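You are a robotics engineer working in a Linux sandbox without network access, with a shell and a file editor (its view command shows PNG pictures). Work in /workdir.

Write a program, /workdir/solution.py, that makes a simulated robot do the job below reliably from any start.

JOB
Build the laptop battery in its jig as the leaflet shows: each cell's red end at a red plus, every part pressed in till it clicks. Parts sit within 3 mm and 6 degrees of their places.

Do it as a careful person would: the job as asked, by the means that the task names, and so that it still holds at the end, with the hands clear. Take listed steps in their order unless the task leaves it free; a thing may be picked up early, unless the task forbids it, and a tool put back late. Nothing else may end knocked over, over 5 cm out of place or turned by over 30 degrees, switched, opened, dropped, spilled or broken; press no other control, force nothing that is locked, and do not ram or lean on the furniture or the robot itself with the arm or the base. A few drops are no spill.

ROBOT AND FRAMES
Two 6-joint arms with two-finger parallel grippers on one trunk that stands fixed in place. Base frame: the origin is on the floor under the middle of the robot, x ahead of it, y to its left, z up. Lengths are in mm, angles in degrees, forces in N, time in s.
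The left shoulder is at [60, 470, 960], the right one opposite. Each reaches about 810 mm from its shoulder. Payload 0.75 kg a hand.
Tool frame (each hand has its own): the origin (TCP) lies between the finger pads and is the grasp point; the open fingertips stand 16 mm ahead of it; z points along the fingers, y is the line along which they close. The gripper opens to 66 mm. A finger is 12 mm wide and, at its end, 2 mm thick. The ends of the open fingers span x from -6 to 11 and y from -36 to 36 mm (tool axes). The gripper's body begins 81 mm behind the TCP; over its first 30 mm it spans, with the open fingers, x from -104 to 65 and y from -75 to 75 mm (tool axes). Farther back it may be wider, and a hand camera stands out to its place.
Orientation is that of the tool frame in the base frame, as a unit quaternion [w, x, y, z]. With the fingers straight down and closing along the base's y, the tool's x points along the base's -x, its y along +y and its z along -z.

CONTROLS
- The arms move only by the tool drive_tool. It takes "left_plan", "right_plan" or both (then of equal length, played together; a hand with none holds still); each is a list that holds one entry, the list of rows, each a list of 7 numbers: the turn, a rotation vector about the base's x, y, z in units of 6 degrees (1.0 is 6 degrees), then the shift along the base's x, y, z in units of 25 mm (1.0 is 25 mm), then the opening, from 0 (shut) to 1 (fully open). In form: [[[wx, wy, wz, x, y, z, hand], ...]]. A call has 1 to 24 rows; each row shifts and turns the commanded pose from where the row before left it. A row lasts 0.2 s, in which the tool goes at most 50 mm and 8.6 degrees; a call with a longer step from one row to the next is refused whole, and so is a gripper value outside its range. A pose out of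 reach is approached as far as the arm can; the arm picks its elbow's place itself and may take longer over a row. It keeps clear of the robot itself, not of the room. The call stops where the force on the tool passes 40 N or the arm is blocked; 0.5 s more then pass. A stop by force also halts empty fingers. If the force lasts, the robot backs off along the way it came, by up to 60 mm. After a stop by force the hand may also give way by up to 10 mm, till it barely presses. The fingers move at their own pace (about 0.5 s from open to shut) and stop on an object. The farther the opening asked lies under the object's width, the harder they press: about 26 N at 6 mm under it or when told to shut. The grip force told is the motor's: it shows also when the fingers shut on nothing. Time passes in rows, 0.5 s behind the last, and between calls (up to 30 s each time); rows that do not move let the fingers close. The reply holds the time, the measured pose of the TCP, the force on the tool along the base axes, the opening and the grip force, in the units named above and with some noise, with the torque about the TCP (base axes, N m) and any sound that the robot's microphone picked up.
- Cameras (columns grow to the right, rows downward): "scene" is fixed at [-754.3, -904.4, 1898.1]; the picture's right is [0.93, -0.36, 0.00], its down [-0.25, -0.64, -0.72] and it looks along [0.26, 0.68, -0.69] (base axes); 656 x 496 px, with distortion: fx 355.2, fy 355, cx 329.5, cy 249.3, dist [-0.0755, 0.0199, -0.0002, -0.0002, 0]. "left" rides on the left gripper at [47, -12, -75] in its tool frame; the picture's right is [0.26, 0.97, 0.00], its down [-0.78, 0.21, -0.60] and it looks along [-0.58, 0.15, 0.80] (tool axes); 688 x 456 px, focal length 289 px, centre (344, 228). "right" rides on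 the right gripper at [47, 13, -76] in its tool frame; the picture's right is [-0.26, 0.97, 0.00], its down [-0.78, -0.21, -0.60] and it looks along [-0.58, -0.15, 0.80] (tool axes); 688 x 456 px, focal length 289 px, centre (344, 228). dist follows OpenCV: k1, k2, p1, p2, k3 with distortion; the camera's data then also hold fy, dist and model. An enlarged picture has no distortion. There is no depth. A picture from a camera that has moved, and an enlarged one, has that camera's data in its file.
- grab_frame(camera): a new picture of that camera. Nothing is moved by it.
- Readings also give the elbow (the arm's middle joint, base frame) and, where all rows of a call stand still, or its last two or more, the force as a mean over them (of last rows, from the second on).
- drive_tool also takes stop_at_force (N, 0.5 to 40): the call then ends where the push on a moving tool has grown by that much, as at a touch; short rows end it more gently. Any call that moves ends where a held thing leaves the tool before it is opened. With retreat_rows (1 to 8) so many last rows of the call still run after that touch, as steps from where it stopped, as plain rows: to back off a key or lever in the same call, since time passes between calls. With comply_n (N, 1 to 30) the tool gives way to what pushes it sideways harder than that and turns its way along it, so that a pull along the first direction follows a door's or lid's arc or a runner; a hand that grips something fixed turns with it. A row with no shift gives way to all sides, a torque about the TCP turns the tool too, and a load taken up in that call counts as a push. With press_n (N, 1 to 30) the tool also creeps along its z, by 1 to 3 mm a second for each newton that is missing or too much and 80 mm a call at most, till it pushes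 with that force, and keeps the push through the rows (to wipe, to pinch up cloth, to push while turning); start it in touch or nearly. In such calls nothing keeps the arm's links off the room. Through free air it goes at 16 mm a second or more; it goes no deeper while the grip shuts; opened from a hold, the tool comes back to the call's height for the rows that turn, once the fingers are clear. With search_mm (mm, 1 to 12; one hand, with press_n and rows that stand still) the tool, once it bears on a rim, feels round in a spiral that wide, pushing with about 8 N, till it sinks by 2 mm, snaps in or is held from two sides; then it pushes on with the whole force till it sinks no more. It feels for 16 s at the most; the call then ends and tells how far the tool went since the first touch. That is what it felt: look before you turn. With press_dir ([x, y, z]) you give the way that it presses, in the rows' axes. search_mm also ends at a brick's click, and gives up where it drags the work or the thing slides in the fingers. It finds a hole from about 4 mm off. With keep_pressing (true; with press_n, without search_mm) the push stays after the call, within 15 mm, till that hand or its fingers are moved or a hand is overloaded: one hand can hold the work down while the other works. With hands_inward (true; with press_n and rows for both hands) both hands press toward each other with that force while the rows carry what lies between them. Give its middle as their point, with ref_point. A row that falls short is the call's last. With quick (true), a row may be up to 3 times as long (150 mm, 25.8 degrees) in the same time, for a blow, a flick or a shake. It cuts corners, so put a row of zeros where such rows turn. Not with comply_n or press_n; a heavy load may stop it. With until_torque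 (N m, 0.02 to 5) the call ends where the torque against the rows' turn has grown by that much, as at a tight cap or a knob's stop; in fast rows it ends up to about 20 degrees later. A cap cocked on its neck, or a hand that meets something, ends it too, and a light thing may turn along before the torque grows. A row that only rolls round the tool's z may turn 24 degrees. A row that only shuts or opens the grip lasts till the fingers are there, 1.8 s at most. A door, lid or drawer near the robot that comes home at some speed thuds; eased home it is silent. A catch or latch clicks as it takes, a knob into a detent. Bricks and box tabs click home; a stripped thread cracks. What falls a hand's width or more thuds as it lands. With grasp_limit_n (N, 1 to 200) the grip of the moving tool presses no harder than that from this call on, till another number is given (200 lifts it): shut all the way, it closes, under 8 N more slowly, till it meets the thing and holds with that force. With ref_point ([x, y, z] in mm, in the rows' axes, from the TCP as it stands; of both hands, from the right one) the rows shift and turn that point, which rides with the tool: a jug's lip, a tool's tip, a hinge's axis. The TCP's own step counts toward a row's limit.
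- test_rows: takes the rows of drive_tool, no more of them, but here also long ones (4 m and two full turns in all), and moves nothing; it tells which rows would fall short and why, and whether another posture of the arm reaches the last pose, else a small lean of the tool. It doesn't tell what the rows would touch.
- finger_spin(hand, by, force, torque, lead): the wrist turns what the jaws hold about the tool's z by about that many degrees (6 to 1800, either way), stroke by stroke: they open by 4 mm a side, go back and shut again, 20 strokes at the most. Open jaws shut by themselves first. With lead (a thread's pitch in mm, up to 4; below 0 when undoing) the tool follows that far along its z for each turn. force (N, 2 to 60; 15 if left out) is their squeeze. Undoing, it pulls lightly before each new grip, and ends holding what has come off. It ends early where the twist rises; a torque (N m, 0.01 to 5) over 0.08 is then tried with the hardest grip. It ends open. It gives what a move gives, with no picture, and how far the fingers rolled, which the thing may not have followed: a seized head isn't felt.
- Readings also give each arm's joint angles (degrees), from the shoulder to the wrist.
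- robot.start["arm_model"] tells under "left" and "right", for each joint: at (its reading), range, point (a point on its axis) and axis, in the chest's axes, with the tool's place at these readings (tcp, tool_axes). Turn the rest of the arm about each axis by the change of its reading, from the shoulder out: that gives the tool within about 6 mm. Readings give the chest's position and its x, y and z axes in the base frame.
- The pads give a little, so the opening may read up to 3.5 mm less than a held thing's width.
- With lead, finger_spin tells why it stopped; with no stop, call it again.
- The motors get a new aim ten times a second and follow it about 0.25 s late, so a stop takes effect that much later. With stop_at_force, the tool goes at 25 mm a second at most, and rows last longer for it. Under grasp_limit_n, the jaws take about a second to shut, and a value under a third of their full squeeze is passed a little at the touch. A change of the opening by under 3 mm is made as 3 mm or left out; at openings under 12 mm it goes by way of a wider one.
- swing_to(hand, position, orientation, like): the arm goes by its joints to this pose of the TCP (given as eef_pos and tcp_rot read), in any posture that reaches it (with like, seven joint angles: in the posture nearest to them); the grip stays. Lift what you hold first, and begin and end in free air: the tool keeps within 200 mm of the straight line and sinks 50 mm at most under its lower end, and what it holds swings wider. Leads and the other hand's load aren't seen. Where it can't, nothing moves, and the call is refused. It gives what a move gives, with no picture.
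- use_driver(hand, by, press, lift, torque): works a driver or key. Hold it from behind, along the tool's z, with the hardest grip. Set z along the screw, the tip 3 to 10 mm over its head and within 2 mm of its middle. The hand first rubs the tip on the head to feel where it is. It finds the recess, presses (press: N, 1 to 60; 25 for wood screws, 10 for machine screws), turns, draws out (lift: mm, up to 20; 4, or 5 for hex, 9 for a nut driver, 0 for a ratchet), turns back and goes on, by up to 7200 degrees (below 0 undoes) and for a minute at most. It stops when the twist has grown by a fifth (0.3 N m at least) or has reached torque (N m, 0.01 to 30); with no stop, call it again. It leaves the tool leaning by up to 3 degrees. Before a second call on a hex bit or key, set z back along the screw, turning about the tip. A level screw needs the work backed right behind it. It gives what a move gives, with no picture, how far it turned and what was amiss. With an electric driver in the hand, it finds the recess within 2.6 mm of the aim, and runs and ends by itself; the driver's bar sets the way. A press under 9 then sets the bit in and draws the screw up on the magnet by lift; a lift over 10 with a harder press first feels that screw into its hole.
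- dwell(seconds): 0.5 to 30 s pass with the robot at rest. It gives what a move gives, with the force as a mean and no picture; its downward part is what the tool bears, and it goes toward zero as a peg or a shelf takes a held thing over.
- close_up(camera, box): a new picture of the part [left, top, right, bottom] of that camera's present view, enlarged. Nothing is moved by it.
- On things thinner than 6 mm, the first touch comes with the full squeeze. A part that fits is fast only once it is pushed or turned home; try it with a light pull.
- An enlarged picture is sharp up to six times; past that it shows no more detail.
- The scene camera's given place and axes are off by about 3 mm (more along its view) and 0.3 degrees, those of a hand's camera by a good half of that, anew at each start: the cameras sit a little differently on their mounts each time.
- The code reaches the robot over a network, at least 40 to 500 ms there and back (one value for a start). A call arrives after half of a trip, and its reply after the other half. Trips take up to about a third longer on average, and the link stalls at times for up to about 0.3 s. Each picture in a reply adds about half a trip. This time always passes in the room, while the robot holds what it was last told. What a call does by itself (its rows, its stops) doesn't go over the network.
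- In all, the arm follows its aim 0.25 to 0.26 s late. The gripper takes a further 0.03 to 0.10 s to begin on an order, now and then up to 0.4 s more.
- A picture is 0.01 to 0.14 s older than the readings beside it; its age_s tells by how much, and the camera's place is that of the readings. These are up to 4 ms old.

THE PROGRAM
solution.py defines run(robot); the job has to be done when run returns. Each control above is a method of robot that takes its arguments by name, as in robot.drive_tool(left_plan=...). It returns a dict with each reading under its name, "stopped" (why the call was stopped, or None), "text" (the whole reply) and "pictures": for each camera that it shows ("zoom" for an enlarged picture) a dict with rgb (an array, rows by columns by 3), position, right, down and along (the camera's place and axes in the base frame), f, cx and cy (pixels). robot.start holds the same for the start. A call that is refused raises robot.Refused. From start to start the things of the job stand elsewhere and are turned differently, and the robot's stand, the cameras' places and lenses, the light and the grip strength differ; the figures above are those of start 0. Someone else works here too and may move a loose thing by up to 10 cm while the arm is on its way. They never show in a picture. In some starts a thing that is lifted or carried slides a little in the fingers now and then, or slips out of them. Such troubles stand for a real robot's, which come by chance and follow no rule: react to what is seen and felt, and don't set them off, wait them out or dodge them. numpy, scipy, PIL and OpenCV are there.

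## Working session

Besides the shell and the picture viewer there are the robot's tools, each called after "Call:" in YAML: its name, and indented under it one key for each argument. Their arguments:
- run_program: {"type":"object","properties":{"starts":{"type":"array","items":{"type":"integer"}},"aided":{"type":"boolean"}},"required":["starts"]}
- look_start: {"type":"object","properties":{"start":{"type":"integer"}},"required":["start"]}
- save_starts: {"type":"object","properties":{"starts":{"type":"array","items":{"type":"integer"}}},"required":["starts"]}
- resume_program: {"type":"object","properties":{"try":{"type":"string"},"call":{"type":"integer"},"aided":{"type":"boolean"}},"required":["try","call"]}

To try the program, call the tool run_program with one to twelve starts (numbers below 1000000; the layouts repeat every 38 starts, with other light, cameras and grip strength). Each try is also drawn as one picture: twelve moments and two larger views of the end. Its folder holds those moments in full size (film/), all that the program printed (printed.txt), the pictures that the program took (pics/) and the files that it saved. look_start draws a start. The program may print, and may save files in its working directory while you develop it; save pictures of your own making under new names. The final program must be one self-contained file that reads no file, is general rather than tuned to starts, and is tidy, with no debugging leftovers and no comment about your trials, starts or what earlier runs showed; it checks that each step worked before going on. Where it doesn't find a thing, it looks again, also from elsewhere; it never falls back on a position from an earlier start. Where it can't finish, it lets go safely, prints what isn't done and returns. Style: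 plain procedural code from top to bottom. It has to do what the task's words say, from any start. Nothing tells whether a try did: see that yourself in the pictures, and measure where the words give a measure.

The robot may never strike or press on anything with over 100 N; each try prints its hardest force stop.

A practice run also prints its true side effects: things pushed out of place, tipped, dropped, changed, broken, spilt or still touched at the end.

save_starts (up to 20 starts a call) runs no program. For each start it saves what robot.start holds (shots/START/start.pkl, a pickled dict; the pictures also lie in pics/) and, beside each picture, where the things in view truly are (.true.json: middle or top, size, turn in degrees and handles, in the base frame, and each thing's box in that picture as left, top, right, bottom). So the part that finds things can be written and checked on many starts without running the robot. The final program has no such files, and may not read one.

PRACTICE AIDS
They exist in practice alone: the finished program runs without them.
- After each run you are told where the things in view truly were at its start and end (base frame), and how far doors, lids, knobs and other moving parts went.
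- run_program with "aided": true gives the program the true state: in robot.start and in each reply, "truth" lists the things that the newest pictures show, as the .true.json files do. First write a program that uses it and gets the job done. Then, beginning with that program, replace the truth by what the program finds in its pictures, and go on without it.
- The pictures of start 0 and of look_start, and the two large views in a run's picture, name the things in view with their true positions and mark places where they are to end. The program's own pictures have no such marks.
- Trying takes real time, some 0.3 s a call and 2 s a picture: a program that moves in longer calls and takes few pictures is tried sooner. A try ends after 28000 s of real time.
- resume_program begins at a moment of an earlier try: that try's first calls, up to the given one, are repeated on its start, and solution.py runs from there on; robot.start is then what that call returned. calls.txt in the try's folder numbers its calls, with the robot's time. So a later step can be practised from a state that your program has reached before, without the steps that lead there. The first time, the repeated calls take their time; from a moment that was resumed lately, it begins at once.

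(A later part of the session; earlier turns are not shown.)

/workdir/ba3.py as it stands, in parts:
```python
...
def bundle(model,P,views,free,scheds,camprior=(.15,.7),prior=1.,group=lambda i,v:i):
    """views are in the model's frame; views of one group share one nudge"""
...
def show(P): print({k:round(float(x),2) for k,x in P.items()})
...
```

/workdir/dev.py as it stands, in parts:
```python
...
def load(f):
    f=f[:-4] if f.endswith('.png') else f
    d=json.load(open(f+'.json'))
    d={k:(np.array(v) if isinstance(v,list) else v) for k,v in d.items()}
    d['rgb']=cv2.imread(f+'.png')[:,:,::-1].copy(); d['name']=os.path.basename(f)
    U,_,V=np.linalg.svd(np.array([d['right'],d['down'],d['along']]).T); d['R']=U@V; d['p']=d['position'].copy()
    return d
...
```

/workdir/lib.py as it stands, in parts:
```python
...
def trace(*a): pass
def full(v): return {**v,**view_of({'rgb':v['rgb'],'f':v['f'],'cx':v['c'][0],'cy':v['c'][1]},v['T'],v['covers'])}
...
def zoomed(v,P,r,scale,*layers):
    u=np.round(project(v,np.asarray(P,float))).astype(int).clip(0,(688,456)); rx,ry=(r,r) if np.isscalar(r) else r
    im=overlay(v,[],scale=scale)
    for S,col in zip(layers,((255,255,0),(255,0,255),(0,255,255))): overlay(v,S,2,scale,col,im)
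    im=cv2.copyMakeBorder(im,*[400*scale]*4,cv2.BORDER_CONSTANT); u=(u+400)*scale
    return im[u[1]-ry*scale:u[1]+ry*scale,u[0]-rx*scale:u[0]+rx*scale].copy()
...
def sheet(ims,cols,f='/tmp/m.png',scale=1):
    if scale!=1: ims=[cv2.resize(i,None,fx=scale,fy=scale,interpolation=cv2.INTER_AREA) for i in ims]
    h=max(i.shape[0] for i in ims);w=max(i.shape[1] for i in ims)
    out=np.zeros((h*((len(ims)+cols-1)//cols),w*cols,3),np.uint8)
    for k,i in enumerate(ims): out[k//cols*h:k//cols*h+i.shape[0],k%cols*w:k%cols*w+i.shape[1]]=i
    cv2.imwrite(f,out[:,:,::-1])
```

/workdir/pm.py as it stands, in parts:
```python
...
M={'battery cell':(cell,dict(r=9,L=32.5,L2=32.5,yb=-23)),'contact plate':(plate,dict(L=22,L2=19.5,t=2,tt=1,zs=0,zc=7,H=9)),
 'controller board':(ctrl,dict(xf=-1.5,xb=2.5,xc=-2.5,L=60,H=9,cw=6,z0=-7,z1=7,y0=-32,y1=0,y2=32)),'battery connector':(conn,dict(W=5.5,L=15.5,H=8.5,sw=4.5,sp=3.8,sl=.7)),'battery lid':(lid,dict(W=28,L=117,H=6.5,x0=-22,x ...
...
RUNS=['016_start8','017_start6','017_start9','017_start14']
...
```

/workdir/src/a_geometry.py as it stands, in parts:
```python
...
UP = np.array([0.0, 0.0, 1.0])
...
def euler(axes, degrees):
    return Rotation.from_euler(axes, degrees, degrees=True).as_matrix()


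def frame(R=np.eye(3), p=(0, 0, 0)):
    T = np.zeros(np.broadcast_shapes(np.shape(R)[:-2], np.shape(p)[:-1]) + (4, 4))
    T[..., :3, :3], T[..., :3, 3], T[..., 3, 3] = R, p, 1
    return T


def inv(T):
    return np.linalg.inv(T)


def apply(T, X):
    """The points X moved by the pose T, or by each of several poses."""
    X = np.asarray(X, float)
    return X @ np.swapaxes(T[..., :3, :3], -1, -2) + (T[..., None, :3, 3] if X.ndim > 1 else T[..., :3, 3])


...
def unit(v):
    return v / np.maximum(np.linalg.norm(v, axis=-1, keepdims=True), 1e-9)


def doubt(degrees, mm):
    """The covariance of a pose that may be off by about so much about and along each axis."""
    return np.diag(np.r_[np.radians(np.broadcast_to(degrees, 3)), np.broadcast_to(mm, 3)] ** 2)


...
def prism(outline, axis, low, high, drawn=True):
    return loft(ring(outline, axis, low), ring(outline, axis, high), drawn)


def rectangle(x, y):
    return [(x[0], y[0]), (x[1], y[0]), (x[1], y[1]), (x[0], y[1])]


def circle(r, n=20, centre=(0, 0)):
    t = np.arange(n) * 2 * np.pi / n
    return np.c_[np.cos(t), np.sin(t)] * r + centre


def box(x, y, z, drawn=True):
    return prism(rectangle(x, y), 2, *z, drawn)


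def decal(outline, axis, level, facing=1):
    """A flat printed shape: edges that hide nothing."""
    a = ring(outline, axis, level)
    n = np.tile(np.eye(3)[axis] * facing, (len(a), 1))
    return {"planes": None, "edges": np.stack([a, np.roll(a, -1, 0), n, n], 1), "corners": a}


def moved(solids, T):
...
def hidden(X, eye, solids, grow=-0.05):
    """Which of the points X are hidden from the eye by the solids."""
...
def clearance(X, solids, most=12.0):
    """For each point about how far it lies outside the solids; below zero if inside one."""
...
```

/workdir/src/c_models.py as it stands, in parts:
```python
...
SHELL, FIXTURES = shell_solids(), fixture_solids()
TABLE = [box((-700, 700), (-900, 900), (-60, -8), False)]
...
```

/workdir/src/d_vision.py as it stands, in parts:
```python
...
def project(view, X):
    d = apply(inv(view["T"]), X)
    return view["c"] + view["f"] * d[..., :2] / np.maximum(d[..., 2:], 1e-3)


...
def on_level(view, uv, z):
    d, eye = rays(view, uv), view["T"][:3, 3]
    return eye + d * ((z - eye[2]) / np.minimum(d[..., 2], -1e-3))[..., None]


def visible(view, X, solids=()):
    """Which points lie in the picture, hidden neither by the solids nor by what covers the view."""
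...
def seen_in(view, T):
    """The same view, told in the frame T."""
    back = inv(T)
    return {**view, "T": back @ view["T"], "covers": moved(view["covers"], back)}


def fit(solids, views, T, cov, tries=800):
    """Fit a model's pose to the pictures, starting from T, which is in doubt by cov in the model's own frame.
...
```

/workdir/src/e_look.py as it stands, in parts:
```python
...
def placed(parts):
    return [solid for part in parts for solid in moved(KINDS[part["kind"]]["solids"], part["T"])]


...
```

View /tmp/m.png

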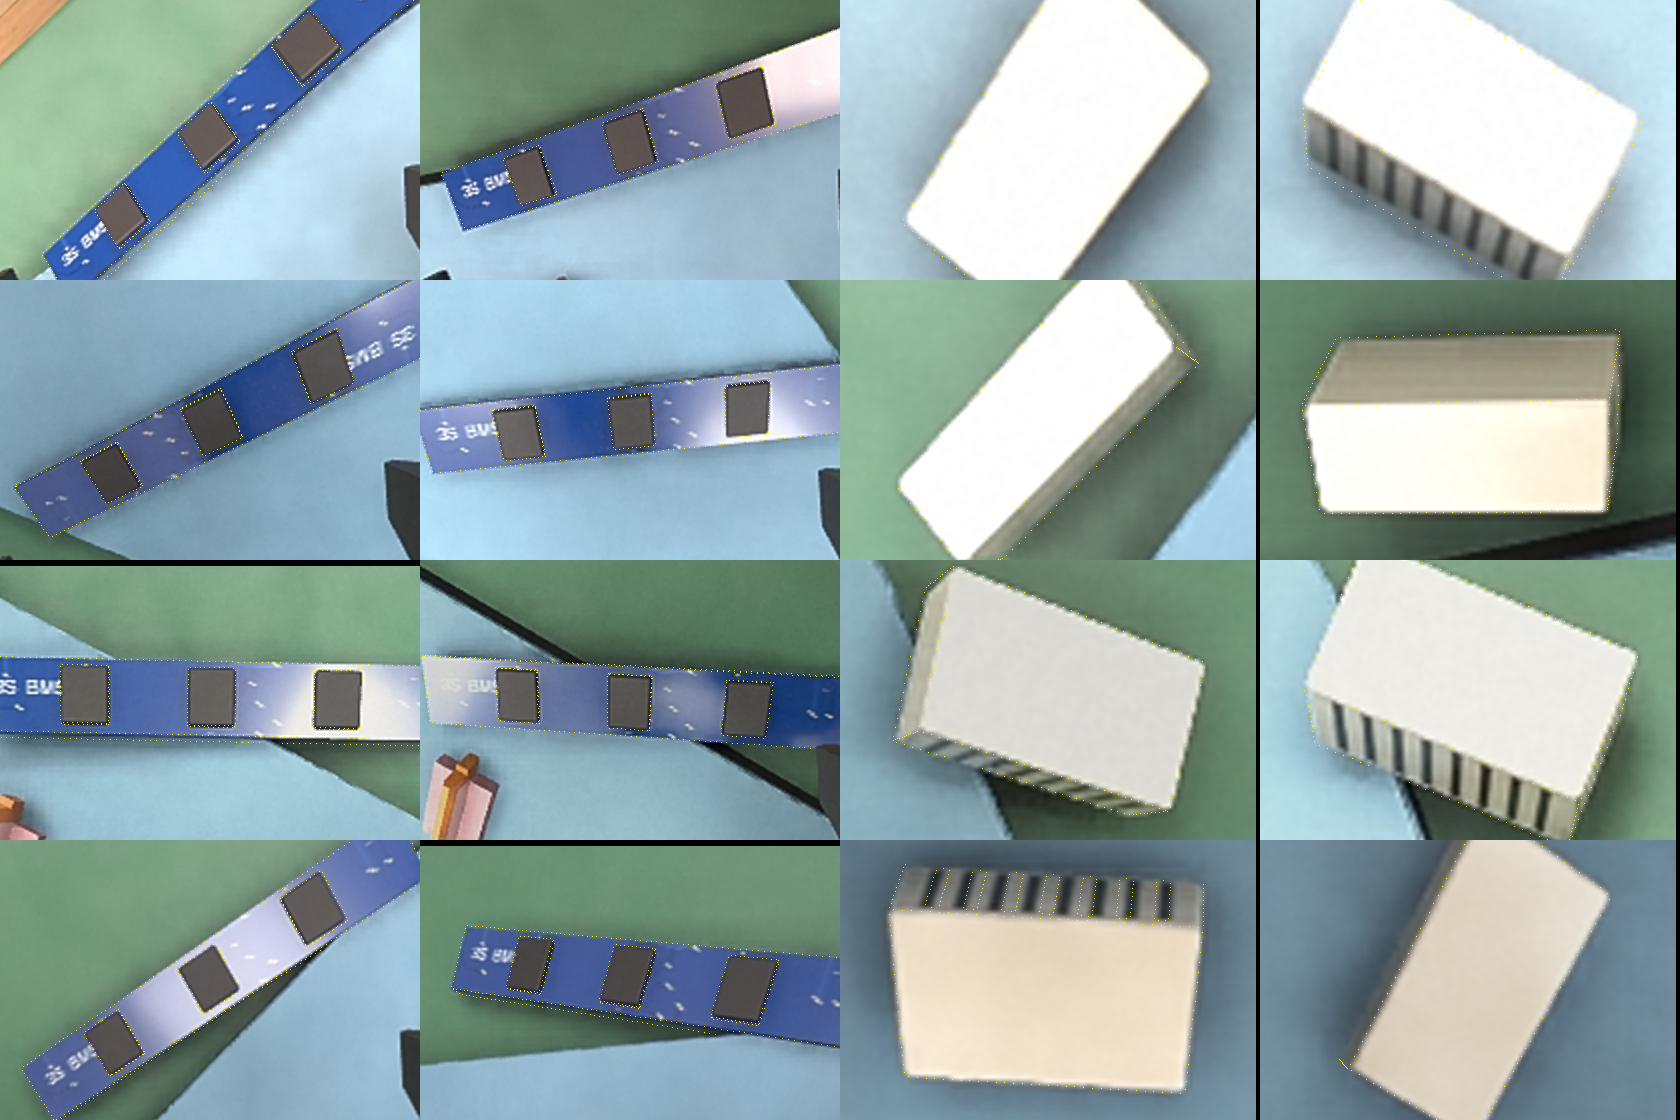

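```bash
cd /workdir && cat > pm2.py <<'E'
from pm import *
def conn(P):
    p=type('o',(),P)
    return [box((-p.W,p.W),(-p.L,p.L),(-p.H,p.H))]+[decal(rectangle((-5,5),(i*p.sp-p.sl,i*p.sp+p.sl)),2,p.H) for i in np.arange(8)-3.5]
M['battery connector']=(conn,dict(W=5.5,L=15.5,H=8.5,sp=3.4,sl=.6))
I=pickle.load(open('inst.pkl','rb')); ims=[]
def flat(v,T,axis,level,a,b,s=4):
    A,B=np.meshgrid(np.arange(a[0],a[1],np.sign(a[1]-a[0])/s),np.arange(b[0],b[1],np.sign(b[1]-b[0])/s))
    X=np.stack([np.full_like(A,level),A,B],-1) if axis==0 else np.stack([B,A,np.full_like(A,level)],-1)
    return cv2.remap(v['rgb'],project(v,apply(T,X.reshape(-1,3))).reshape(*A.shape,2).astype(np.float32),None,cv2.INTER_CUBIC)
for name,(model,P) in M.items():
    V=[]
    for k,(n,T,vs) in enumerate(I):
        if n!=name: continue
        vs=[full(v) for v in vs]
        if 'conn' in n: T=max([fit(model(P),vs,T@frame(euler('Y',a)),doubt(3,1)) for a in(0,180)],key=lambda f:f['share'])['T']
        V+=[{**seen_in(v,T),'g':k} for v in vs]
    fixed={'battery cell':['L2'],'contact plate':[],'controller board':['xb'],'battery connector':[],'battery lid':[]}[name]
    P,t=bundle(model,dict(P),V,[k for k in P if k not in fixed],[(7,3)]*6+[(5,2)]*4+[(4,1.2)]*6,camprior=(2,1),group=lambda i,v:v['g']); print(name,t.mean()); show(P)
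    if 'contr' in name: ims+=[flat(v,np.eye(4),0,P['xf'],(66,-66),(12,-12),3) for v in V]
    if 'lid' in name: ims2=[flat(v,np.eye(4),2,P['H'],(122,-122),(32,-32),1.6) for v in V]
    if 'plate' in name: ims3=[zoomed(v,[0,0,0],(66,34),3,model(P)) for v in V[:6]]
sheet(ims+ims2,4,'/tmp/a.png'); sheet(ims3,4,'/tmp/b.png')
cv2.imwrite('/tmp/m.png',np.vstack([cv2.imread('/tmp/a.png'),cv2.imread('/tmp/b.png')]))
E
time python pm2.py
```

```text
battery cell 0.8789999999999999
{'r': 9.05, 'L': 32.02, 'L2': 32.5, 'yb': -22.09}
contact plate 0.8508333333333332
{'L': 22.05, 'L2': 19.98, 't': 1.96, 'tt': 1.38, 'zs': -1.15, 'zc': 4.54, 'H': 9.39}
controller board 0.8883333333333333
{'xf': 1.63, 'xb': 2.5, 'xc': 0.43, 'L': 60.39, 'H': 9.0, 'cw': 5.97, 'z0': -6.83, 'z1': 7.0, 'y0': -32.29, 'y1': -0.23, 'y2': 31.77}
battery connector 0.8783333333333333
{'W': 5.36, 'L': 15.39, 'H': 8.32, 'sp': 3.46, 'sl': 0.04}
battery lid 0.8450000000000001
{'W': 27.83, 'L': 116.74, 'H': 6.83, 'x0': -22.19, 'x1': 22.15, 'y0': -62.25, 'y1': 67.59}
real	0m8.248s
user	0m8.276s
sys	0m0.188s
```

View /tmp/m.png

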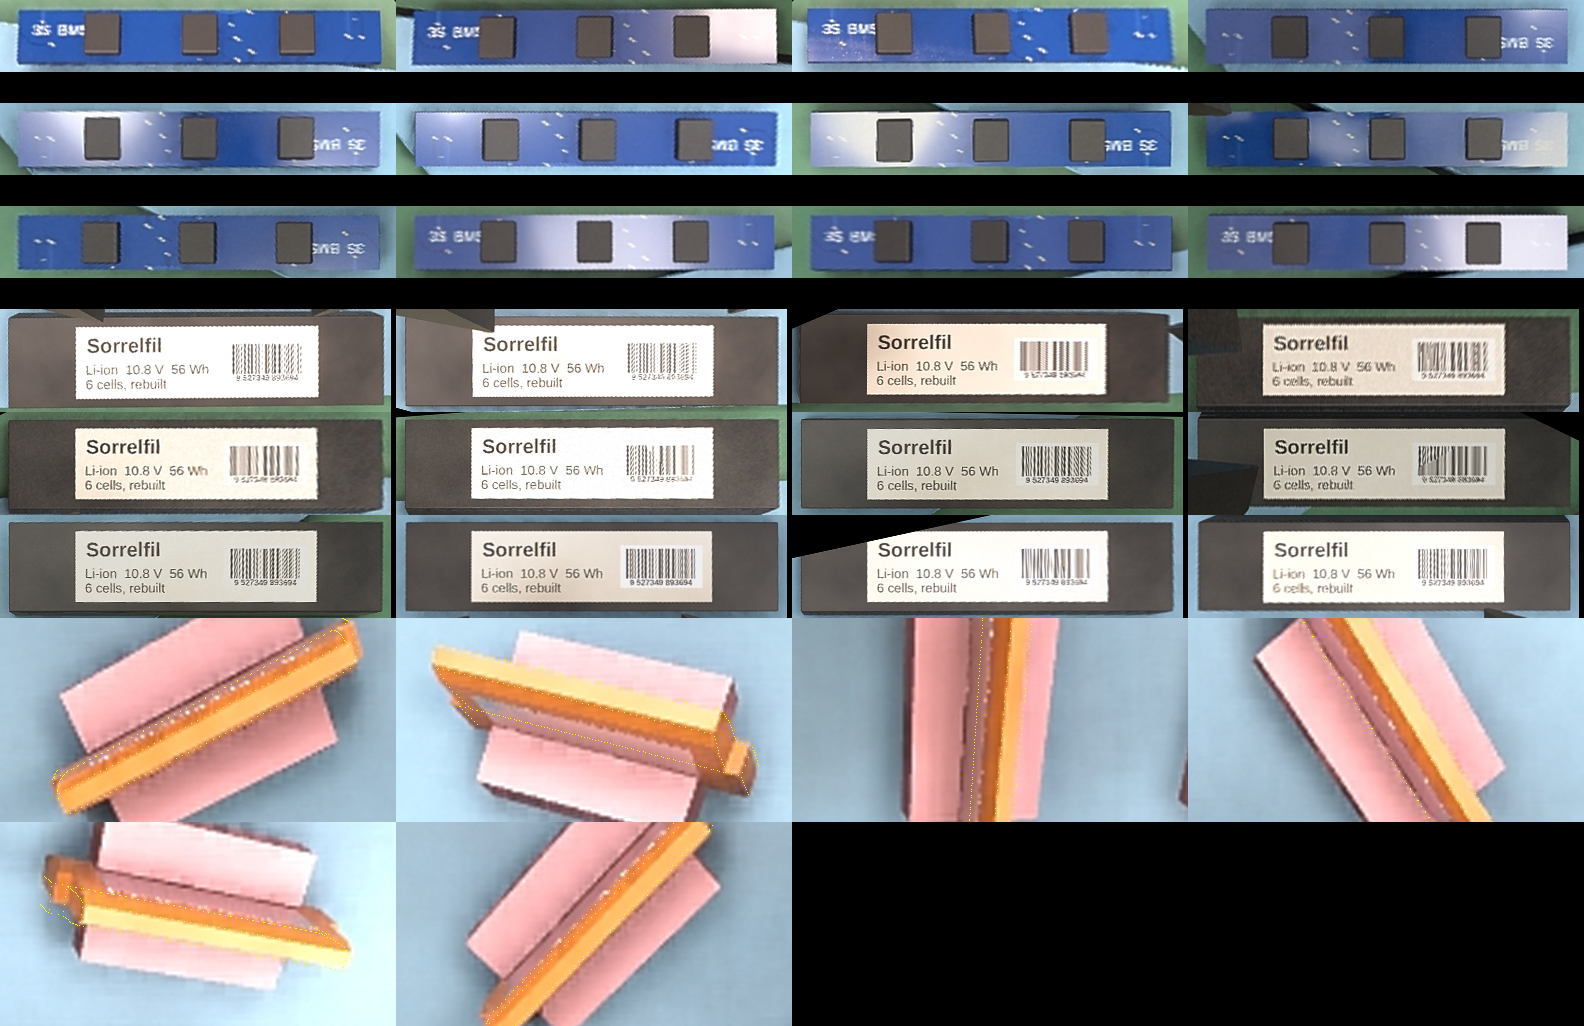

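```bash
cd /workdir && cat > pm3.py <<'E'
from pm import *
I=pickle.load(open('inst.pkl','rb'))
n,T,vs=[i for i in I if 'contr' in i[0]][1]; print(T[:3])
R=T[:3,:3]; yaw=np.degrees(np.arctan2(-R[0,1],R[1,1])); T=frame(euler('Z',yaw)@euler('Y',90),(*T[:2,3],2.5))
V=[]
for v in vs:
    v=full(v); v['covers']=v['covers'][:-len(FIXTURES+SHELL)]; f=fit(SHELL+FIXTURES,[v],np.eye(4),doubt(.1,.5),0); print(f['seen']); v['T']=inv(f['T'])@v['T']; V.append(seen_in(v,T))
def ctrl(P):
    p=type('o',(),P)
    return moved([box((p.xf,2.5),(-p.L,p.L),(-p.H,p.H))]+[box((p.xc,p.xf),(y-p.cw,y+p.cw),(-p.z1,p.z1)) for y in(-32,0,32)],frame(euler('X',p.a),(0,p.dy,p.dz)))
for xf,xc in((-1.5,-2.5),(1,-2.5),(0,-1)):
    P=dict(xf=xf,xc=xc,L=60,H=9,cw=6,z1=7,a=0,dy=0,dz=0)
    P,t=bundle(ctrl,P,V,list(P),[(6,2.5)]*6+[(4,1.2)]*10,camprior=(.001,.01)); show(P); print(t)
ims=[zoomed(v,[0,y,0],(50,30),5,ctrl(P)) for y in (0,50) for v in V]
def plate(P):
    p=type('o',(),P)
    return [prism([(-p.t,-9),(p.t,-9),(p.t,p.zc),(p.tt,p.H),(-p.tt,p.H),(-p.t,p.zc)],0,-p.L2,p.L2)]+[s for k in(-1,1) for s in(box((k*p.L2,k*p.L),(-p.t,p.t),(-9,p.zs)),decal(rectangle((-p.mx,p.mx),(p.m0,p.m1)),1,k*p.t,k))]
V=[]
for k,(n,T,vs) in enumerate(I):
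    if 'plate' in n:
        T=frame(p=(-40,-175 if T[1,3]>-200 else -225,9))
        for v in vs:
            v=full(v); v['covers']=v['covers'][:-len(FIXTURES+SHELL)]+moved(plate(dict(L=22,L2=20,t=2,tt=1.2,zs=-1,zc=7.5,H=9,mx=17,m0=-7,m1=5)),T); f=fit(SHELL+FIXTURES,[v],np.eye(4),doubt(.2,1),0); v['T']=inv(f['T'])@v['T']
            v['covers']=v['covers'][:-5]+FIXTURES; V.append(seen_in(v,T))
P=dict(L=22,L2=20,t=2,tt=1.2,zs=-1,zc=7.5,H=9,mx=17,m0=-7,m1=5)
P,t=bundle(plate,P,V,list(P),[(5,2)]*6+[(4,1.2)]*10,camprior=(.05,.15)); show(P); print(t)
sheet(ims+[zoomed(v,[10,0,0],(50,30),5,plate(P)) for v in V[1:]][:6],3)
E
python pm3.py
```

```text
[[   0.01    0.78   -0.63  143.88]
 [   0.01   -0.63   -0.78 -223.07]
 [  -1.     -0.     -0.02    1.43]]
49
418
1286
{'xf': -0.35, 'xc': -1.62, 'L': 59.95, 'H': 9.01, 'cw': 5.91, 'z1': 6.98, 'a': 0.02, 'dy': -0.07, 'dz': -0.02}
[0.89 0.89 0.89]
{'xf': -0.34, 'xc': -1.62, 'L': 59.95, 'H': 9.01, 'cw': 5.9, 'z1': 6.98, 'a': 0.03, 'dy': -0.07, 'dz': -0.02}
[0.89 0.89 0.89]
{'xf': -0.34, 'xc': -1.63, 'L': 59.95, 'H': 9.01, 'cw': 5.91, 'z1': 6.98, 'a': 0.03, 'dy': -0.06, 'dz': -0.02}
[0.89 0.89 0.89]
{'L': 22.01, 'L2': 20.28, 't': 2.02, 'tt': 1.29, 'zs': -0.53, 'zc': 4.11, 'H': 9.53, 'mx': 16.17, 'm0': -7.06, 'm1': 5.35}
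[0.86 0.85 0.85 0.84 0.83 0.84 0.89 0.82 0.88 0.88 0.87 0.87]
```

View /tmp/m.png

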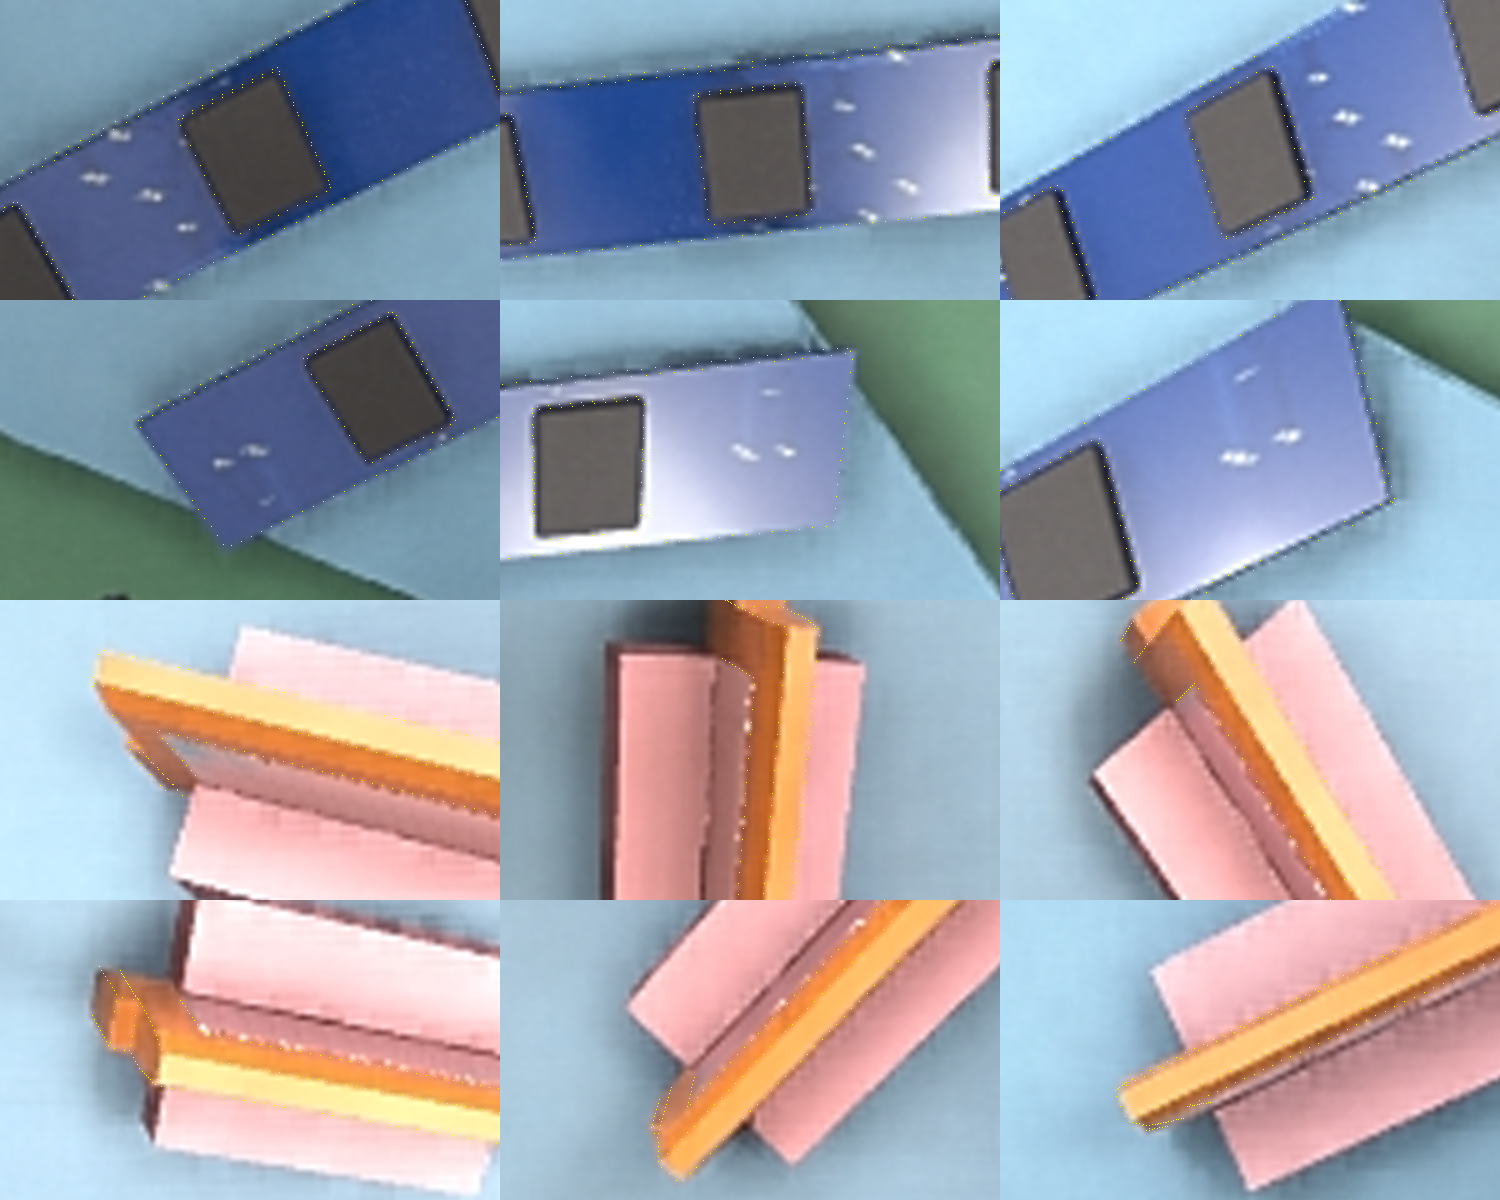

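```bash
cd /workdir && cat > col.py <<'E'
from pm import *
I=pickle.load(open('inst.pkl','rb')); rng=np.random.default_rng(0)
def grid(x,y,z,n=60): return np.c_[rng.uniform(*x,n),rng.uniform(*y,n),rng.uniform(*z,n)]
def pix(v,X,S=()):
    X=X[visible(v,X,S)]; u=np.round(project(v,X)).astype(int); return v['rgb'][u[:,1],u[:,0]].astype(float)
def cyl(y):
    a=rng.uniform(0,6.28,150); return np.c_[9.05*np.cos(a),rng.uniform(*y,150),9.05*np.sin(a)]
PT={'battery cell':[('green',cyl((-20,31))),('red',cyl((-31,-24)))],'contact plate':[('orange',grid((-19,19),(-.7,.7),(9.1,9.1)))],
 'controller board':[('pcb',np.vstack([grid((-1.6,-1.6),y,(-7,7),20) for y in((8,24),(-24,-8),(-58,-40))])),('chip',grid((-2.6,-2.6),(-4,4),(-5,5)))],
 'battery connector':[('cream',np.vstack([grid((x,x),(-13,13),(-7,7)) for x in(5.6,-5.6)]+[grid((-4,4),(-13,13),(-8.6,-8.6))]))],
 'battery lid':[('lid',np.vstack([grid((-24,24),y,(6.6,6.6)) for y in((80,112),(-112,-80))])),('label',grid((-20,20),(-22,-14),(6.6,6.6)))]}
B=grid((-100,190),(-310,310),(.1,.1),1500); Mt=np.vstack([grid((-150,-110),(-400,400),(-7.9,-7.9),300),grid((200,250),(-400,400),(-7.9,-7.9),300),grid((-100,190),(330,420),(-7.9,-7.9),300),grid((-100,190),(-420,-330),(-7.9,-7.9),300)])
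D={}
for name,T,V in I:
    for v in V:
        b=pix(v,B); 
        if len(b)<30: continue
        b=np.median(b,0); D.setdefault('board',[]).append((b[None],b)); 
        D.setdefault('boardpx',[]).append((pix(v,B),b))
        m=pix(v,Mt)
        if len(m)>30: D.setdefault('mat',[]).append((m,b))
        for c,X in PT[name]:
            p=pix(v,apply(T,X),moved(M[name][0](M[name][1]),T))
            if len(p): D.setdefault(c,[]).append((p,b))
for c,L in D.items():
    p=np.vstack([p for p,b in L])+4; b=np.vstack([np.tile(b,(len(p),1)) for p,b in L])+4; q=[3,15,50,85,97]
    print('%-8s'%c,'R/G',np.percentile(p[:,0]/p[:,1],q),'B/G',np.percentile(p[:,2]/p[:,1],q),'G',np.percentile(p[:,1],q).round())
    p=p/b*[150,185,215]
    print('%-8s'%'  rel','R/G',np.percentile(p[:,0]/p[:,1],q),'B/G',np.percentile(p[:,2]/p[:,1],q),'G',np.percentile(p[:,1],q).round())
E
python col.py
```

```text
(no output)
```

```bash
cd /workdir && sed -i 's/(-310,310),(.1,.1)/(-310,310),(.5,.5)/' col.py && python col.py
```

```text
board    R/G [0.78 0.8  0.82 0.85 0.87] B/G [1.02 1.04 1.07 1.11 1.12] G [157. 180. 210. 239. 253.]
  rel    R/G [0.81 0.81 0.81 0.81 0.81] B/G [1.16 1.16 1.16 1.16 1.16] G [185. 185. 185. 185. 185.]
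boardpx  R/G [0.57 0.79 0.82 0.87 1.08] B/G [0.72 1.   1.07 1.11 1.12] G [ 80. 160. 202. 243. 259.]
  rel    R/G [0.56 0.8  0.81 0.84 1.06] B/G [0.79 1.12 1.16 1.19 1.22] G [ 77. 149. 185. 197. 215.]
mat      R/G [0.62 0.72 0.76 0.81 1.04] B/G [0.71 0.76 0.79 0.82 0.97] G [ 83. 133. 165. 195. 227.]
  rel    R/G [0.6  0.72 0.75 0.78 1.04] B/G [0.78 0.83 0.85 0.9  1.05] G [ 77. 126. 149. 162. 192.]
pcb      R/G [0.55 0.6  0.8  0.98 1.02] B/G [1.02 1.14 1.53 1.81 1.87] G [ 79.  94. 110. 195. 237.]
  rel    R/G [0.49 0.58 0.8  0.97 1.01] B/G [1.1  1.2  1.66 1.97 2.14] G [ 69.  77. 102. 181. 229.]
chip     R/G [1.02 1.03 1.06 1.11 1.12] B/G [0.94 0.95 0.97 0.99 0.99] G [ 69.  75.  88. 101. 109.]
  rel    R/G [0.98 1.04 1.05 1.07 1.07] B/G [1.   1.02 1.04 1.05 1.1 ] G [70. 73. 81. 88. 92.]
orange   R/G [1.03 1.11 1.33 1.57 1.64] B/G [0.43 0.51 0.59 0.71 1.  ] G [136. 144. 191. 233. 252.]
  rel    R/G [0.96 1.05 1.3  1.57 1.63] B/G [0.46 0.53 0.64 0.79 1.04] G [109. 139. 160. 191. 205.]
lid      R/G [1.02 1.04 1.07 1.11 1.13] B/G [0.91 0.93 0.95 0.97 0.99] G [ 56.  63.  84.  96. 112.]
  rel    R/G [1.03 1.04 1.05 1.08 1.11] B/G [0.98 1.   1.02 1.03 1.05] G [ 65.  72.  83.  93. 105.]
label    R/G [1.   1.   1.01 1.05 1.07] B/G [0.92 0.94 0.97 1.   1.  ] G [129. 213. 251. 259. 259.]
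  rel    R/G [0.95 0.95 0.99 1.05 1.08] B/G [0.98 1.   1.03 1.08 1.09] G [136. 208. 250. 279. 319.]
cream    R/G [0.91 0.97 1.   1.04 1.07] B/G [0.85 0.89 0.95 1.   1.02] G [ 86. 121. 223. 259. 259.]
  rel    R/G [0.89 0.95 1.   1.05 1.07] B/G [0.89 0.94 1.01 1.1  1.15] G [ 79. 112. 202. 232. 248.]
green    R/G [0.41 0.45 0.53 0.69 0.92] B/G [0.62 0.66 0.71 0.86 0.95] G [141. 166. 205. 248. 259.]
  rel    R/G [0.41 0.45 0.52 0.67 0.91] B/G [0.69 0.72 0.78 0.95 1.05] G [122. 145. 176. 203. 221.]
red      R/G [1.33 1.6  2.22 2.87 3.21] B/G [0.72 0.78 0.85 0.97 1.04] G [ 69.  83. 107. 142. 181.]
  rel    R/G [1.3  1.58 2.2  2.85 3.13] B/G [0.8  0.86 0.93 1.07 1.14] G [ 61.  72.  92. 121. 151.]
```

```bash
cd /workdir && cat >> src/c_models.py <<'E'

GREEN, RED, ORANGE, BLUE, LIGHT, DARK, GROUND, OTHER, COVERED = range(9)


def dots(colour, xs, ys, zs, normal):
    """Points of one colour on a face, each with the face's normal."""
    return [(x, y, z, *normal, colour) for x in xs for y in ys for z in zs]


def halo(x, y, z):
    """Points just outside a box of these half sizes, where the ground should show."""
    along = np.linspace(-0.8, 0.8, 4) * y
    return [dot for s in (-1, 1) for dot in (dots(GROUND, [s * (x + 6)], along, [0], (s, 0, 0))
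                                             + dots(GROUND, [0], along, [s * (z + 6)], (0, 0, s))
                                             + dots(GROUND, [-x / 2, x / 2], [s * (y + 7)], [0], (0, s, 0)))]


def part_kinds():
    """Each part in its own frame, long along y: its shape, its colours, and the print that tells its way round."""
    round_ = circle(9, 24)
    cell = {"solids": [prism(round_, 1, -32.3, -22.4), prism(round_, 1, -22.4, 32.3)], "half": (9, 32.5, 9),
            "paint": [dot for x, z in round_[::2] for colour, ys in ((RED, (-30, -25)), (GREEN, (-19, -4, 12, 29)))
                      for dot in dots(colour, [x], ys, [z], (x / 9, 0, z / 9))],
            "key": GREEN, "rolls": (0,)}
    plate = {"solids": [prism([(-2, -9), (2, -9), (2, 5.5), (1.2, 9.2), (-1.2, 9.2), (-2, 5.5)], 1, -20.1, 20.1)],
             "half": (2, 22, 9), "paint": dots(ORANGE, [0], range(-18, 19, 6), [9], UP), "key": ORANGE,
             "rolls": (0, 90)}
    controller = {"solids": [box((-0.5, 2.5), (-60, 60), (-9, 9))]
                  + [box((-2.2, -0.5), (y - 6, y + 6), (-7, 7)) for y in (-32, 0, 32)], "half": (2.5, 60, 9),
                  "paint": dots(BLUE, [-0.5], (-56, -46, -21, -11, 11, 21, 46, 56), (-6, 6), (-1, 0, 0))
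                  + dots(DARK, [-2.2], (-35, -29, -3, 3, 29, 35), (-3, 3), (-1, 0, 0))
                  + dots(BLUE, [2.5], range(-56, 57, 8), (-5, 5), (1, 0, 0)), "key": BLUE, "rolls": (90, -90, 0),
                  "print": ((-0.5, 48, 1.5), (0, 8, 0), (0, 0, 3), (-1, 0, 0)), "flip": euler("X", 180)}
    connector = {"solids": [box((-5.4, 5.4), (-15.4, 15.4), (-8.4, 8.4))], "half": (5.5, 15.5, 8.5), "paint": [],
                 "key": LIGHT, "rolls": (90, 0),
                 "print": ((0, 0, 8.5), (0, 11, 0), (3, 0, 0), UP), "flip": euler("Y", 180)}
    lid = {"solids": [box((-27.9, 27.9), (-116.9, 116.9), (-6.5, 6.5)), decal(rectangle((-22, 22), (-75, 75)), 2, 6.5)],
           "half": (28, 117, 6.5), "key": DARK, "rolls": (0, 180),
           "paint": dots(DARK, (-22, 0, 22), (-110, -83, 83, 110), [6.5], UP)
           + dots(LIGHT, (-18, 18), (-68, -40, -15, 10), [6.5], UP) + dots(LIGHT, [0], (-15, 71), [6.5], UP)
           + dots(DARK, (-22, 22), range(-110, 111, 22), [-6.5], -UP),
           "print": ((-15.5, 45, 6.5), (0, 22, 0), (2.5, 0, 0), UP), "flip": euler("Z", 180)}
    for s in (-1, 1):
        plate["solids"] += [box((-2, 2), (s * 20.1, s * 22), (-9, -0.8)),
                            decal(rectangle((-16.2, 16.2), (-7, 5.2)), 0, s * 2, s)]
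        plate["paint"] += (dots(ORANGE, [s * 2], range(-18, 19, 6), [7.2], (s, 0, 0))
                           + dots(ORANGE, [s * 2], (-19, 19), (-3, 2), (s, 0, 0)))
        controller["paint"] += dots(BLUE, [1], range(-50, 51, 20), [s * 9], (0, 0, s))
        connector["paint"] += (dots(LIGHT, [s * 5.5], (-12, -4, 4, 12), (-5.5, 0, 5.5), (s, 0, 0))
                               + dots(LIGHT, (-2.5, 2.5), (-13.8, -7, 0, 7, 13.8), [s * 8.5], (0, 0, s)))
    kinds = {"cell": cell, "plate": plate, "controller": controller, "connector": connector, "lid": lid}
    for kind in kinds.values():
        kind["paint"] = np.array(kind["paint"] + halo(*kind["half"]), float)
        kind["half"] = np.array(kind["half"], float)
    return kinds


KINDS = part_kinds()
COUNTS = {"lid": 1, "cell": 6, "plate": 2, "controller": 1, "connector": 1}
E
cat > src/f_find.py <<'E'


# ---------------------------------------------------------------- finding the parts

def colours(view):
    """Each pixel's kind of colour, with what the hands and the jig account for marked as covered."""
    if "colours" not in view["kept"]:
        r, g, b = np.moveaxis(view["tone"] ** 2 - 4, 2, 0)
        r, b = r / g, b / g
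        grey = (np.abs(r - 1.03) < 0.12) & (b > 0.78) & (b < 1.08)
        kinds = np.select([(r < 0.68) & (b < 0.92) & (b - r > 0.09), (r > 1.5) & (b > 0.68), (r > 1.05) & (b < 0.74),
                           (r + b > 2.12) & (b > 1.12) & (b > r), grey & (g > 135), grey, r < 0.91], range(7), OTHER)
        h, w = kinds.shape
        X = on_level(view, np.stack(np.meshgrid(np.arange(1.5, w, 4), np.arange(1.5, h, 4)), -1), 0).reshape(-1, 3)
        near = np.abs(X[:, :2]).max(1) < 330

        def shade(solids, where):
            mask = np.zeros(len(X), np.uint8)
            mask[where] = hidden(X[where], view["T"][:3, 3], solids, 1.0)
            return cv2.resize(mask.reshape(-(-h // 4), -1), (w, h)) > 0

        kinds[(kinds == DARK) & shade(OUTLINE, near) | (kinds == LIGHT) & shade(FIXTURES[1:], near)] = COVERED
        kinds[shade(view["covers"], slice(None))] = COVERED
        view["kept"]["colours"] = np.pad(kinds.astype(np.uint8), 1, constant_values=COVERED)
    return view["kept"]["colours"]


def paint_match(kind, views, T):
    """For poses T of a part: how well the pictures show its colours (-1 to 1), and what share of them is in view."""
    paint = KINDS[kind]["paint"]
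    wanted = paint[:, 6].astype(int)
    marks = np.eye(9) * 2 - 1
    marks[:, COVERED] = marks[:LIGHT, LIGHT] = marks[:, OTHER] = marks[LIGHT, DARK] = marks[GROUND, :GROUND] = 0
    marks[GROUND, KINDS[kind]["key"]] = -1
    X, normals = apply(T, paint[:, :3]), paint[:, 3:6] @ np.swapaxes(T[..., :3, :3], -1, -2)
    total, count, facing_any, shown_any = 0, 3, False, False
    for view in views:
        picture = colours(view)
        uv = np.round(project(view, X) + 1).clip(0, np.array(picture.shape[::-1]) - 1).astype(int)
        seen = picture[uv[..., 1], uv[..., 0]]
        slant = (normals * unit(view["T"][:3, 3] - X)).sum(-1)
        weight = np.where(wanted == GROUND, 0.6 * (np.abs(slant) < 0.55), np.clip(2 * slant - 0.4, 0, 1))
        total = total + (weight * marks[wanted, seen]).sum(-1)
        count = count + (weight * np.where(seen == COVERED, 0.15, 1)).sum(-1)
        facing_any, shown_any = facing_any | (weight > 0.5), shown_any | (weight > 0.3) & (seen != COVERED)
    return total / count, (shown_any & facing_any).sum(-1) / np.maximum(facing_any.sum(-1), 1)


def ground_level(X):
    return np.where((np.abs(X[..., 0] - 45) < 150) & (np.abs(X[..., 1]) < 320), 0.0, -8.0)


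def rough_pose(kind, views, spot, roll):
    """The pose near a spot, lying rolled this way, at which a part's colours match the pictures best."""
    rng = np.random.default_rng(0)
    half = KINDS[kind]["half"]
    height = np.abs(euler("Y", roll)[2]) @ half
    spread = np.array([0.6 * half[1] + 4, 0.6 * half[1] + 4, 120])
    best = np.array([(*spot[:2], 0)])
    for share in (1, 0.25, 0.12, 0.05):
        tries = 1500 if share == 1 else 500
        d = best[rng.integers(len(best), size=tries)] + rng.normal(size=(tries, 3)) * spread * share * (1, 1, share ** 0.3)
        d[:len(best)] = best
        z = np.maximum(ground_level(d), spot[2]) + height
        T = frame(euler("Z", d[:, 2:]) @ euler("Y", roll), np.c_[d[:, :2], z])
        score = paint_match(kind, views, T)[0]
        order = np.argsort(-score)
        best = d[order[:12]]
    return score[order[0]], T[order[0]]


def fit_part(kind, views, T, cov, others=(), tries=600):
    """Fit a part's edges to the pictures and judge the result by its edges and its colours."""
    around = FIXTURES + SHELL + placed(others)
    near = [s for s in around if np.abs(s["corners"].mean(0) - T[:3, 3]).max() < np.ptp(s["corners"], axis=0).max() + 140]
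    found = fit(KINDS[kind]["solids"], [{**v, "covers": v["covers"] + near} for v in views], T, cov, tries)
    found["paint"], found["shown"] = paint_match(kind, views, found["T"])
    found["good"] = found["paint"] > 0.4 and found["share"] > 0.55 and found["seen"] > 20
    return found


def identify(kind, views, spot, others):
    """The best fit of a part of this kind near a spot, however it lies there."""
    guesses = [rough_pose(kind, views, spot, roll) for roll in KINDS[kind]["rolls"]]
    top = max(score for score, _ in guesses)
    fits = []
    for score, T in guesses:
        if score > max(0.25, top - 0.25):
            found = fit_part(kind, views, T, doubt((4, 9, 4), 2.5), others)
            fits.append(fit_part(kind, views, found["T"], doubt((4, 9, 4), 2.5), others))
    return max(fits, key=lambda f: f["share"] + f["paint"] / 2, default=None)


def print_evidence(kind, views, T):
    """Above zero if the part's print is where the pose T puts it, below zero if it is at the opposite place."""
    if "print" not in KINDS[kind]:
        return np.inf
    middle, long, short, normal = (np.array(a, float) for a in KINDS[kind]["print"])
    u, v = (np.linspace(-1, 1, int(4 * np.linalg.norm(a)))[:, None] * a for a in (long, short))
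    patch = middle + u[None] + v[:, None]
    evidence = 0.0
    for sign, pose in ((1, T), (-1, T @ frame(KINDS[kind]["flip"]))):
        X = apply(pose, patch)
        for view in views:
            sight = view["T"][:3, 3] - X.mean((0, 1))
            if (unit(sight) @ pose[:3, :3] @ normal > 0.27 and np.linalg.norm(sight) < 260
                    and visible(view, X[::3, ::6].reshape(-1, 3), FIXTURES + TABLE).all()):
                tone = cv2.remap(view["tone"][..., 0], project(view, X).astype(np.float32), None, cv2.INTER_LINEAR)
                grain = (tone - cv2.blur(tone, (7, 1))).std() / tone.mean()
                trace("grain", kind, sign, grain)
                evidence += sign * np.clip(grain / 0.015 - 1, -0.7, 2)
    return evidence


def spots_of(kind, view):
    """Places on the table where a picture shows a patch of a part's main colour, with the patch's area."""
    half = np.sort(KINDS[kind]["half"])
    mask = cv2.morphologyEx((colours(view) == KINDS[kind]["key"]).astype(np.uint8), cv2.MORPH_OPEN, np.ones((2, 2)))
    _, _, stats, centres = cv2.connectedComponentsWithStats(mask)
    X = on_level(view, centres[1:] - 1, 6)
    sight = X - view["T"][:3, 3]
    far = np.linalg.norm(sight, axis=1)
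    area = stats[1:, 4] * (sight @ view["T"][:3, 2] / view["f"]) ** 2 / (4 * half[1] * half[2])
    ok = (area > 0.05) & (area < 3.5) & (far < 520) & (-sight[:, 2] > 0.45 * far) & in_zone(X)
    return [(a, x) for a, x in zip(area[ok], X[ok])]


def in_zone(X):
    return (X[..., 0] > -230) & (X[..., 0] < 310) & (np.abs(X[..., 1]) < 540)


def spot_parts(parts, views, tried):
    """Add the parts that are still missing from the list and that the last of these views shows."""
    for kind, count in COUNTS.items():
        half = KINDS[kind]["half"]
        for _, spot in sorted(spots_of(kind, views[-1]), key=lambda s: -s[0])[:8]:
            if sum(part["kind"] == kind for part in parts) >= count:
                break
            if parts and clearance(spot[None], placed(parts))[0] < 5:
                continue
            others = [view for view in views[:-1] if visible(view, spot[None] + UP * 4)[0]
                      and np.linalg.norm(view["T"][:3, 3] - spot) < 450]
            found = identify(kind, others[-2:] + views[-1:], spot * (1, 1, 0) - 8 * UP, parts)
            trace("spot", kind, spot, found)
            if found and found["good"] and found["shown"] > 0.8:
                core = apply(found["T"], np.outer(np.linspace(-0.9, 0.9, 15), (0, half[1], 0)))
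                if clearance(core, FIXTURES + OUTLINE[:0] + placed(parts)).min() > 0.4 * half.min():
                    parts.append({"kind": kind, "T": found["T"], "seated": False, "sure": False})
E
sed -i 's/^TABLE = /OUTLINE = [box((-28, 28), (-117, 117), (-1, 12), False), box((28, 46), (-19, 19), (-1, 9), False)]\nTABLE = /' src/c_models.py
cat > t17.py <<'E'
from pm import *
import lib
NAME={'cell':'battery cell','plate':'contact plate','controller':'controller board','connector':'battery connector','lid':'battery lid'}
verbose=len(sys.argv)>1
def tr(tag,*a):
    if tag=='spot' and verbose: k,s,f=a; print('     ',k,s,f and {n:round(float(f[n]),2) for n in('paint','share','seen','shown')},f and f['T'][:3,3])
lib.trace=tr
for run in (sys.argv[1:] or RUNS):
    O,truth,LOG=pickle.load(open(f'runs/{run}/log.pkl','rb')); parts=[]; V=[]; t0=time.time()
    for t,h,v in LOG:
        if t in('cal','survey'): V.append(full(v)); spot_parts(parts,V,None)
    print(run,len(parts),'cpu %.1f'%(time.time()-t0))
    for p in parts:
        c=[t for t in truth if t['name']==NAME[p['kind']]]; d=[p['T'][:3,3]-(np.array(t['centre'])-O) for t in c]; i=np.argmin(np.linalg.norm(d,axis=1))
        print('  %-10s'%p['kind'],d[i],'yaw %.0f'%((np.degrees(np.arctan2(-p['T'][0,1],p['T'][1,1]))-90-c[i]['yaw']+180)%360-180),p['T'][2,:3],c[i].get('tilt'))
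E
python t17.py
```

```text
016_start8 11 cpu 7.7
  lid        [-0.45  0.04 -0.28] yaw -0 [-0.01 -0.    1.  ] 0
  connector  [-0.14  0.02  0.99] yaw 180 [-1.   -0.01 -0.03] 90
  plate      [ 0.31  0.6  -0.53] yaw 88 [0.08 0.01 1.  ] 0
  plate      [-0.02  0.49 -0.75] yaw 89 [ 0.08 -0.04  1.  ] 0
  cell       [ 0.17  2.2  -0.51] yaw 0 [0.   0.01 1.  ] 0
  controller [-0.08 -0.3  -0.04] yaw 0 [-0.9  -0.06  0.43] 121
  cell       [ 0.32 -2.16  3.38] yaw 1 [-0.    0.03  1.  ] 0
  cell       [0.6  0.79 0.25] yaw -3 [-0.02  0.01  1.  ] 72
  cell       [-0.36  0.56 -0.16] yaw 0 [-0.   -0.03  1.  ] 0
  cell       [-0.14 -0.21 -1.1 ] yaw 0 [-0.    0.06  1.  ] 5
  cell       [ 0.01  1.16 -1.65] yaw 2 [-0.01  0.02  1.  ] 3
017_start6 10 cpu 10.0
  plate      [-0.21  0.78 -0.37] yaw 89 [0.13 0.01 0.99] 0
  plate      [-0.31 -0.24 -0.27] yaw 89 [0.03 0.04 1.  ] 0
  controller [-2.78  3.48  1.78] yaw 180 [1.   0.02 0.06] 90
  connector  [335.45   3.79  -1.13] yaw -171 [-1.    0.   -0.02] 180
  cell       [-0.23  0.6  -0.1 ] yaw -0 [-0.01 -0.02  1.  ] 0
  cell       [ 0.39  1.94 -0.95] yaw -1 [ 0.01 -0.01  1.  ] 0
  cell       [0.03 2.13 0.49] yaw -0 [0.01 0.04 1.  ] 0
  cell       [-1.1  -0.34 -0.96] yaw 0 [-0.04 -0.    1.  ] 77
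  cell       [ 0.54 -0.03 -0.85] yaw 1 [-0.02 -0.03  1.  ] 0
  cell       [ 0.03 -0.45 -1.09] yaw 0 [-0.   -0.02  1.  ] 0
017_start9 11 cpu 6.9
  plate      [-0.34  1.52  0.32] yaw -91 [-0.06 -0.02  1.  ] 0
  controller [-0.38 -0.44 -0.74] yaw -180 [-0.97  0.13 -0.22] 104
  plate      [-0.36  0.12 -0.55] yaw -91 [-0.08  0.01  1.  ] 0
  connector  [-3.91 -5.13 -3.53] yaw -17 [-0.98  0.04 -0.17] 79
  lid        [-0.14 -0.07 -0.57] yaw -180 [ 0.01 -0.    1.  ] 0
  cell       [ 0.15  0.61 -0.46] yaw 0 [-0.01 -0.    1.  ] 0
  cell       [-0.08  1.25 -1.36] yaw -0 [-0.02 -0.01  1.  ] 0
  cell       [ 0.4   2.1  -1.44] yaw 0 [0.04 0.01 1.  ] 0
  cell       [ 0.15 -0.61 -0.26] yaw -0 [-0.01 -0.01  1.  ] 0
  cell       [-0.34  0.71 -0.49] yaw -1 [-0.01 -0.03  1.  ] 0
  cell       [ 0.24  0.21 -1.86] yaw 1 [-0.03  0.12  0.99] 10
017_start14 11 cpu 6.8
  cell       [ 0.26  1.54 -0.84] yaw -0 [-0.04 -0.01  1.  ] 0
  plate      [-0.2  -0.22 -0.03] yaw 90 [-0.01  0.    1.  ] 0
  lid        [-0.34  0.08 -0.48] yaw 0 [ 0. -0.  1.] 0
  connector  [ 0.03 -0.1   0.49] yaw 1 [-1.   -0.   -0.02] 90
  plate      [ 1.07  0.65 -0.05] yaw 87 [0.07 0.03 1.  ] 0
  controller [-0.5  -0.82 -1.55] yaw 0 [-0.99  0.04  0.15] 101
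  cell       [ 0.17 -0.48  0.34] yaw 1 [-0.05  0.02  1.  ] 0
  cell       [-0.21  0.57 -0.77] yaw 0 [-0.05  0.01  1.  ] 0
  cell       [ 1.4  -0.21  0.08] yaw 0 [0.02 0.   1.  ] 0
  cell       [ 0.18 -0.41 -0.71] yaw -0 [-0.01  0.02  1.  ] 0
  cell       [ 0.53  0.7  -1.34] yaw -0 [ 0.01 -0.02  1.  ] 0
```

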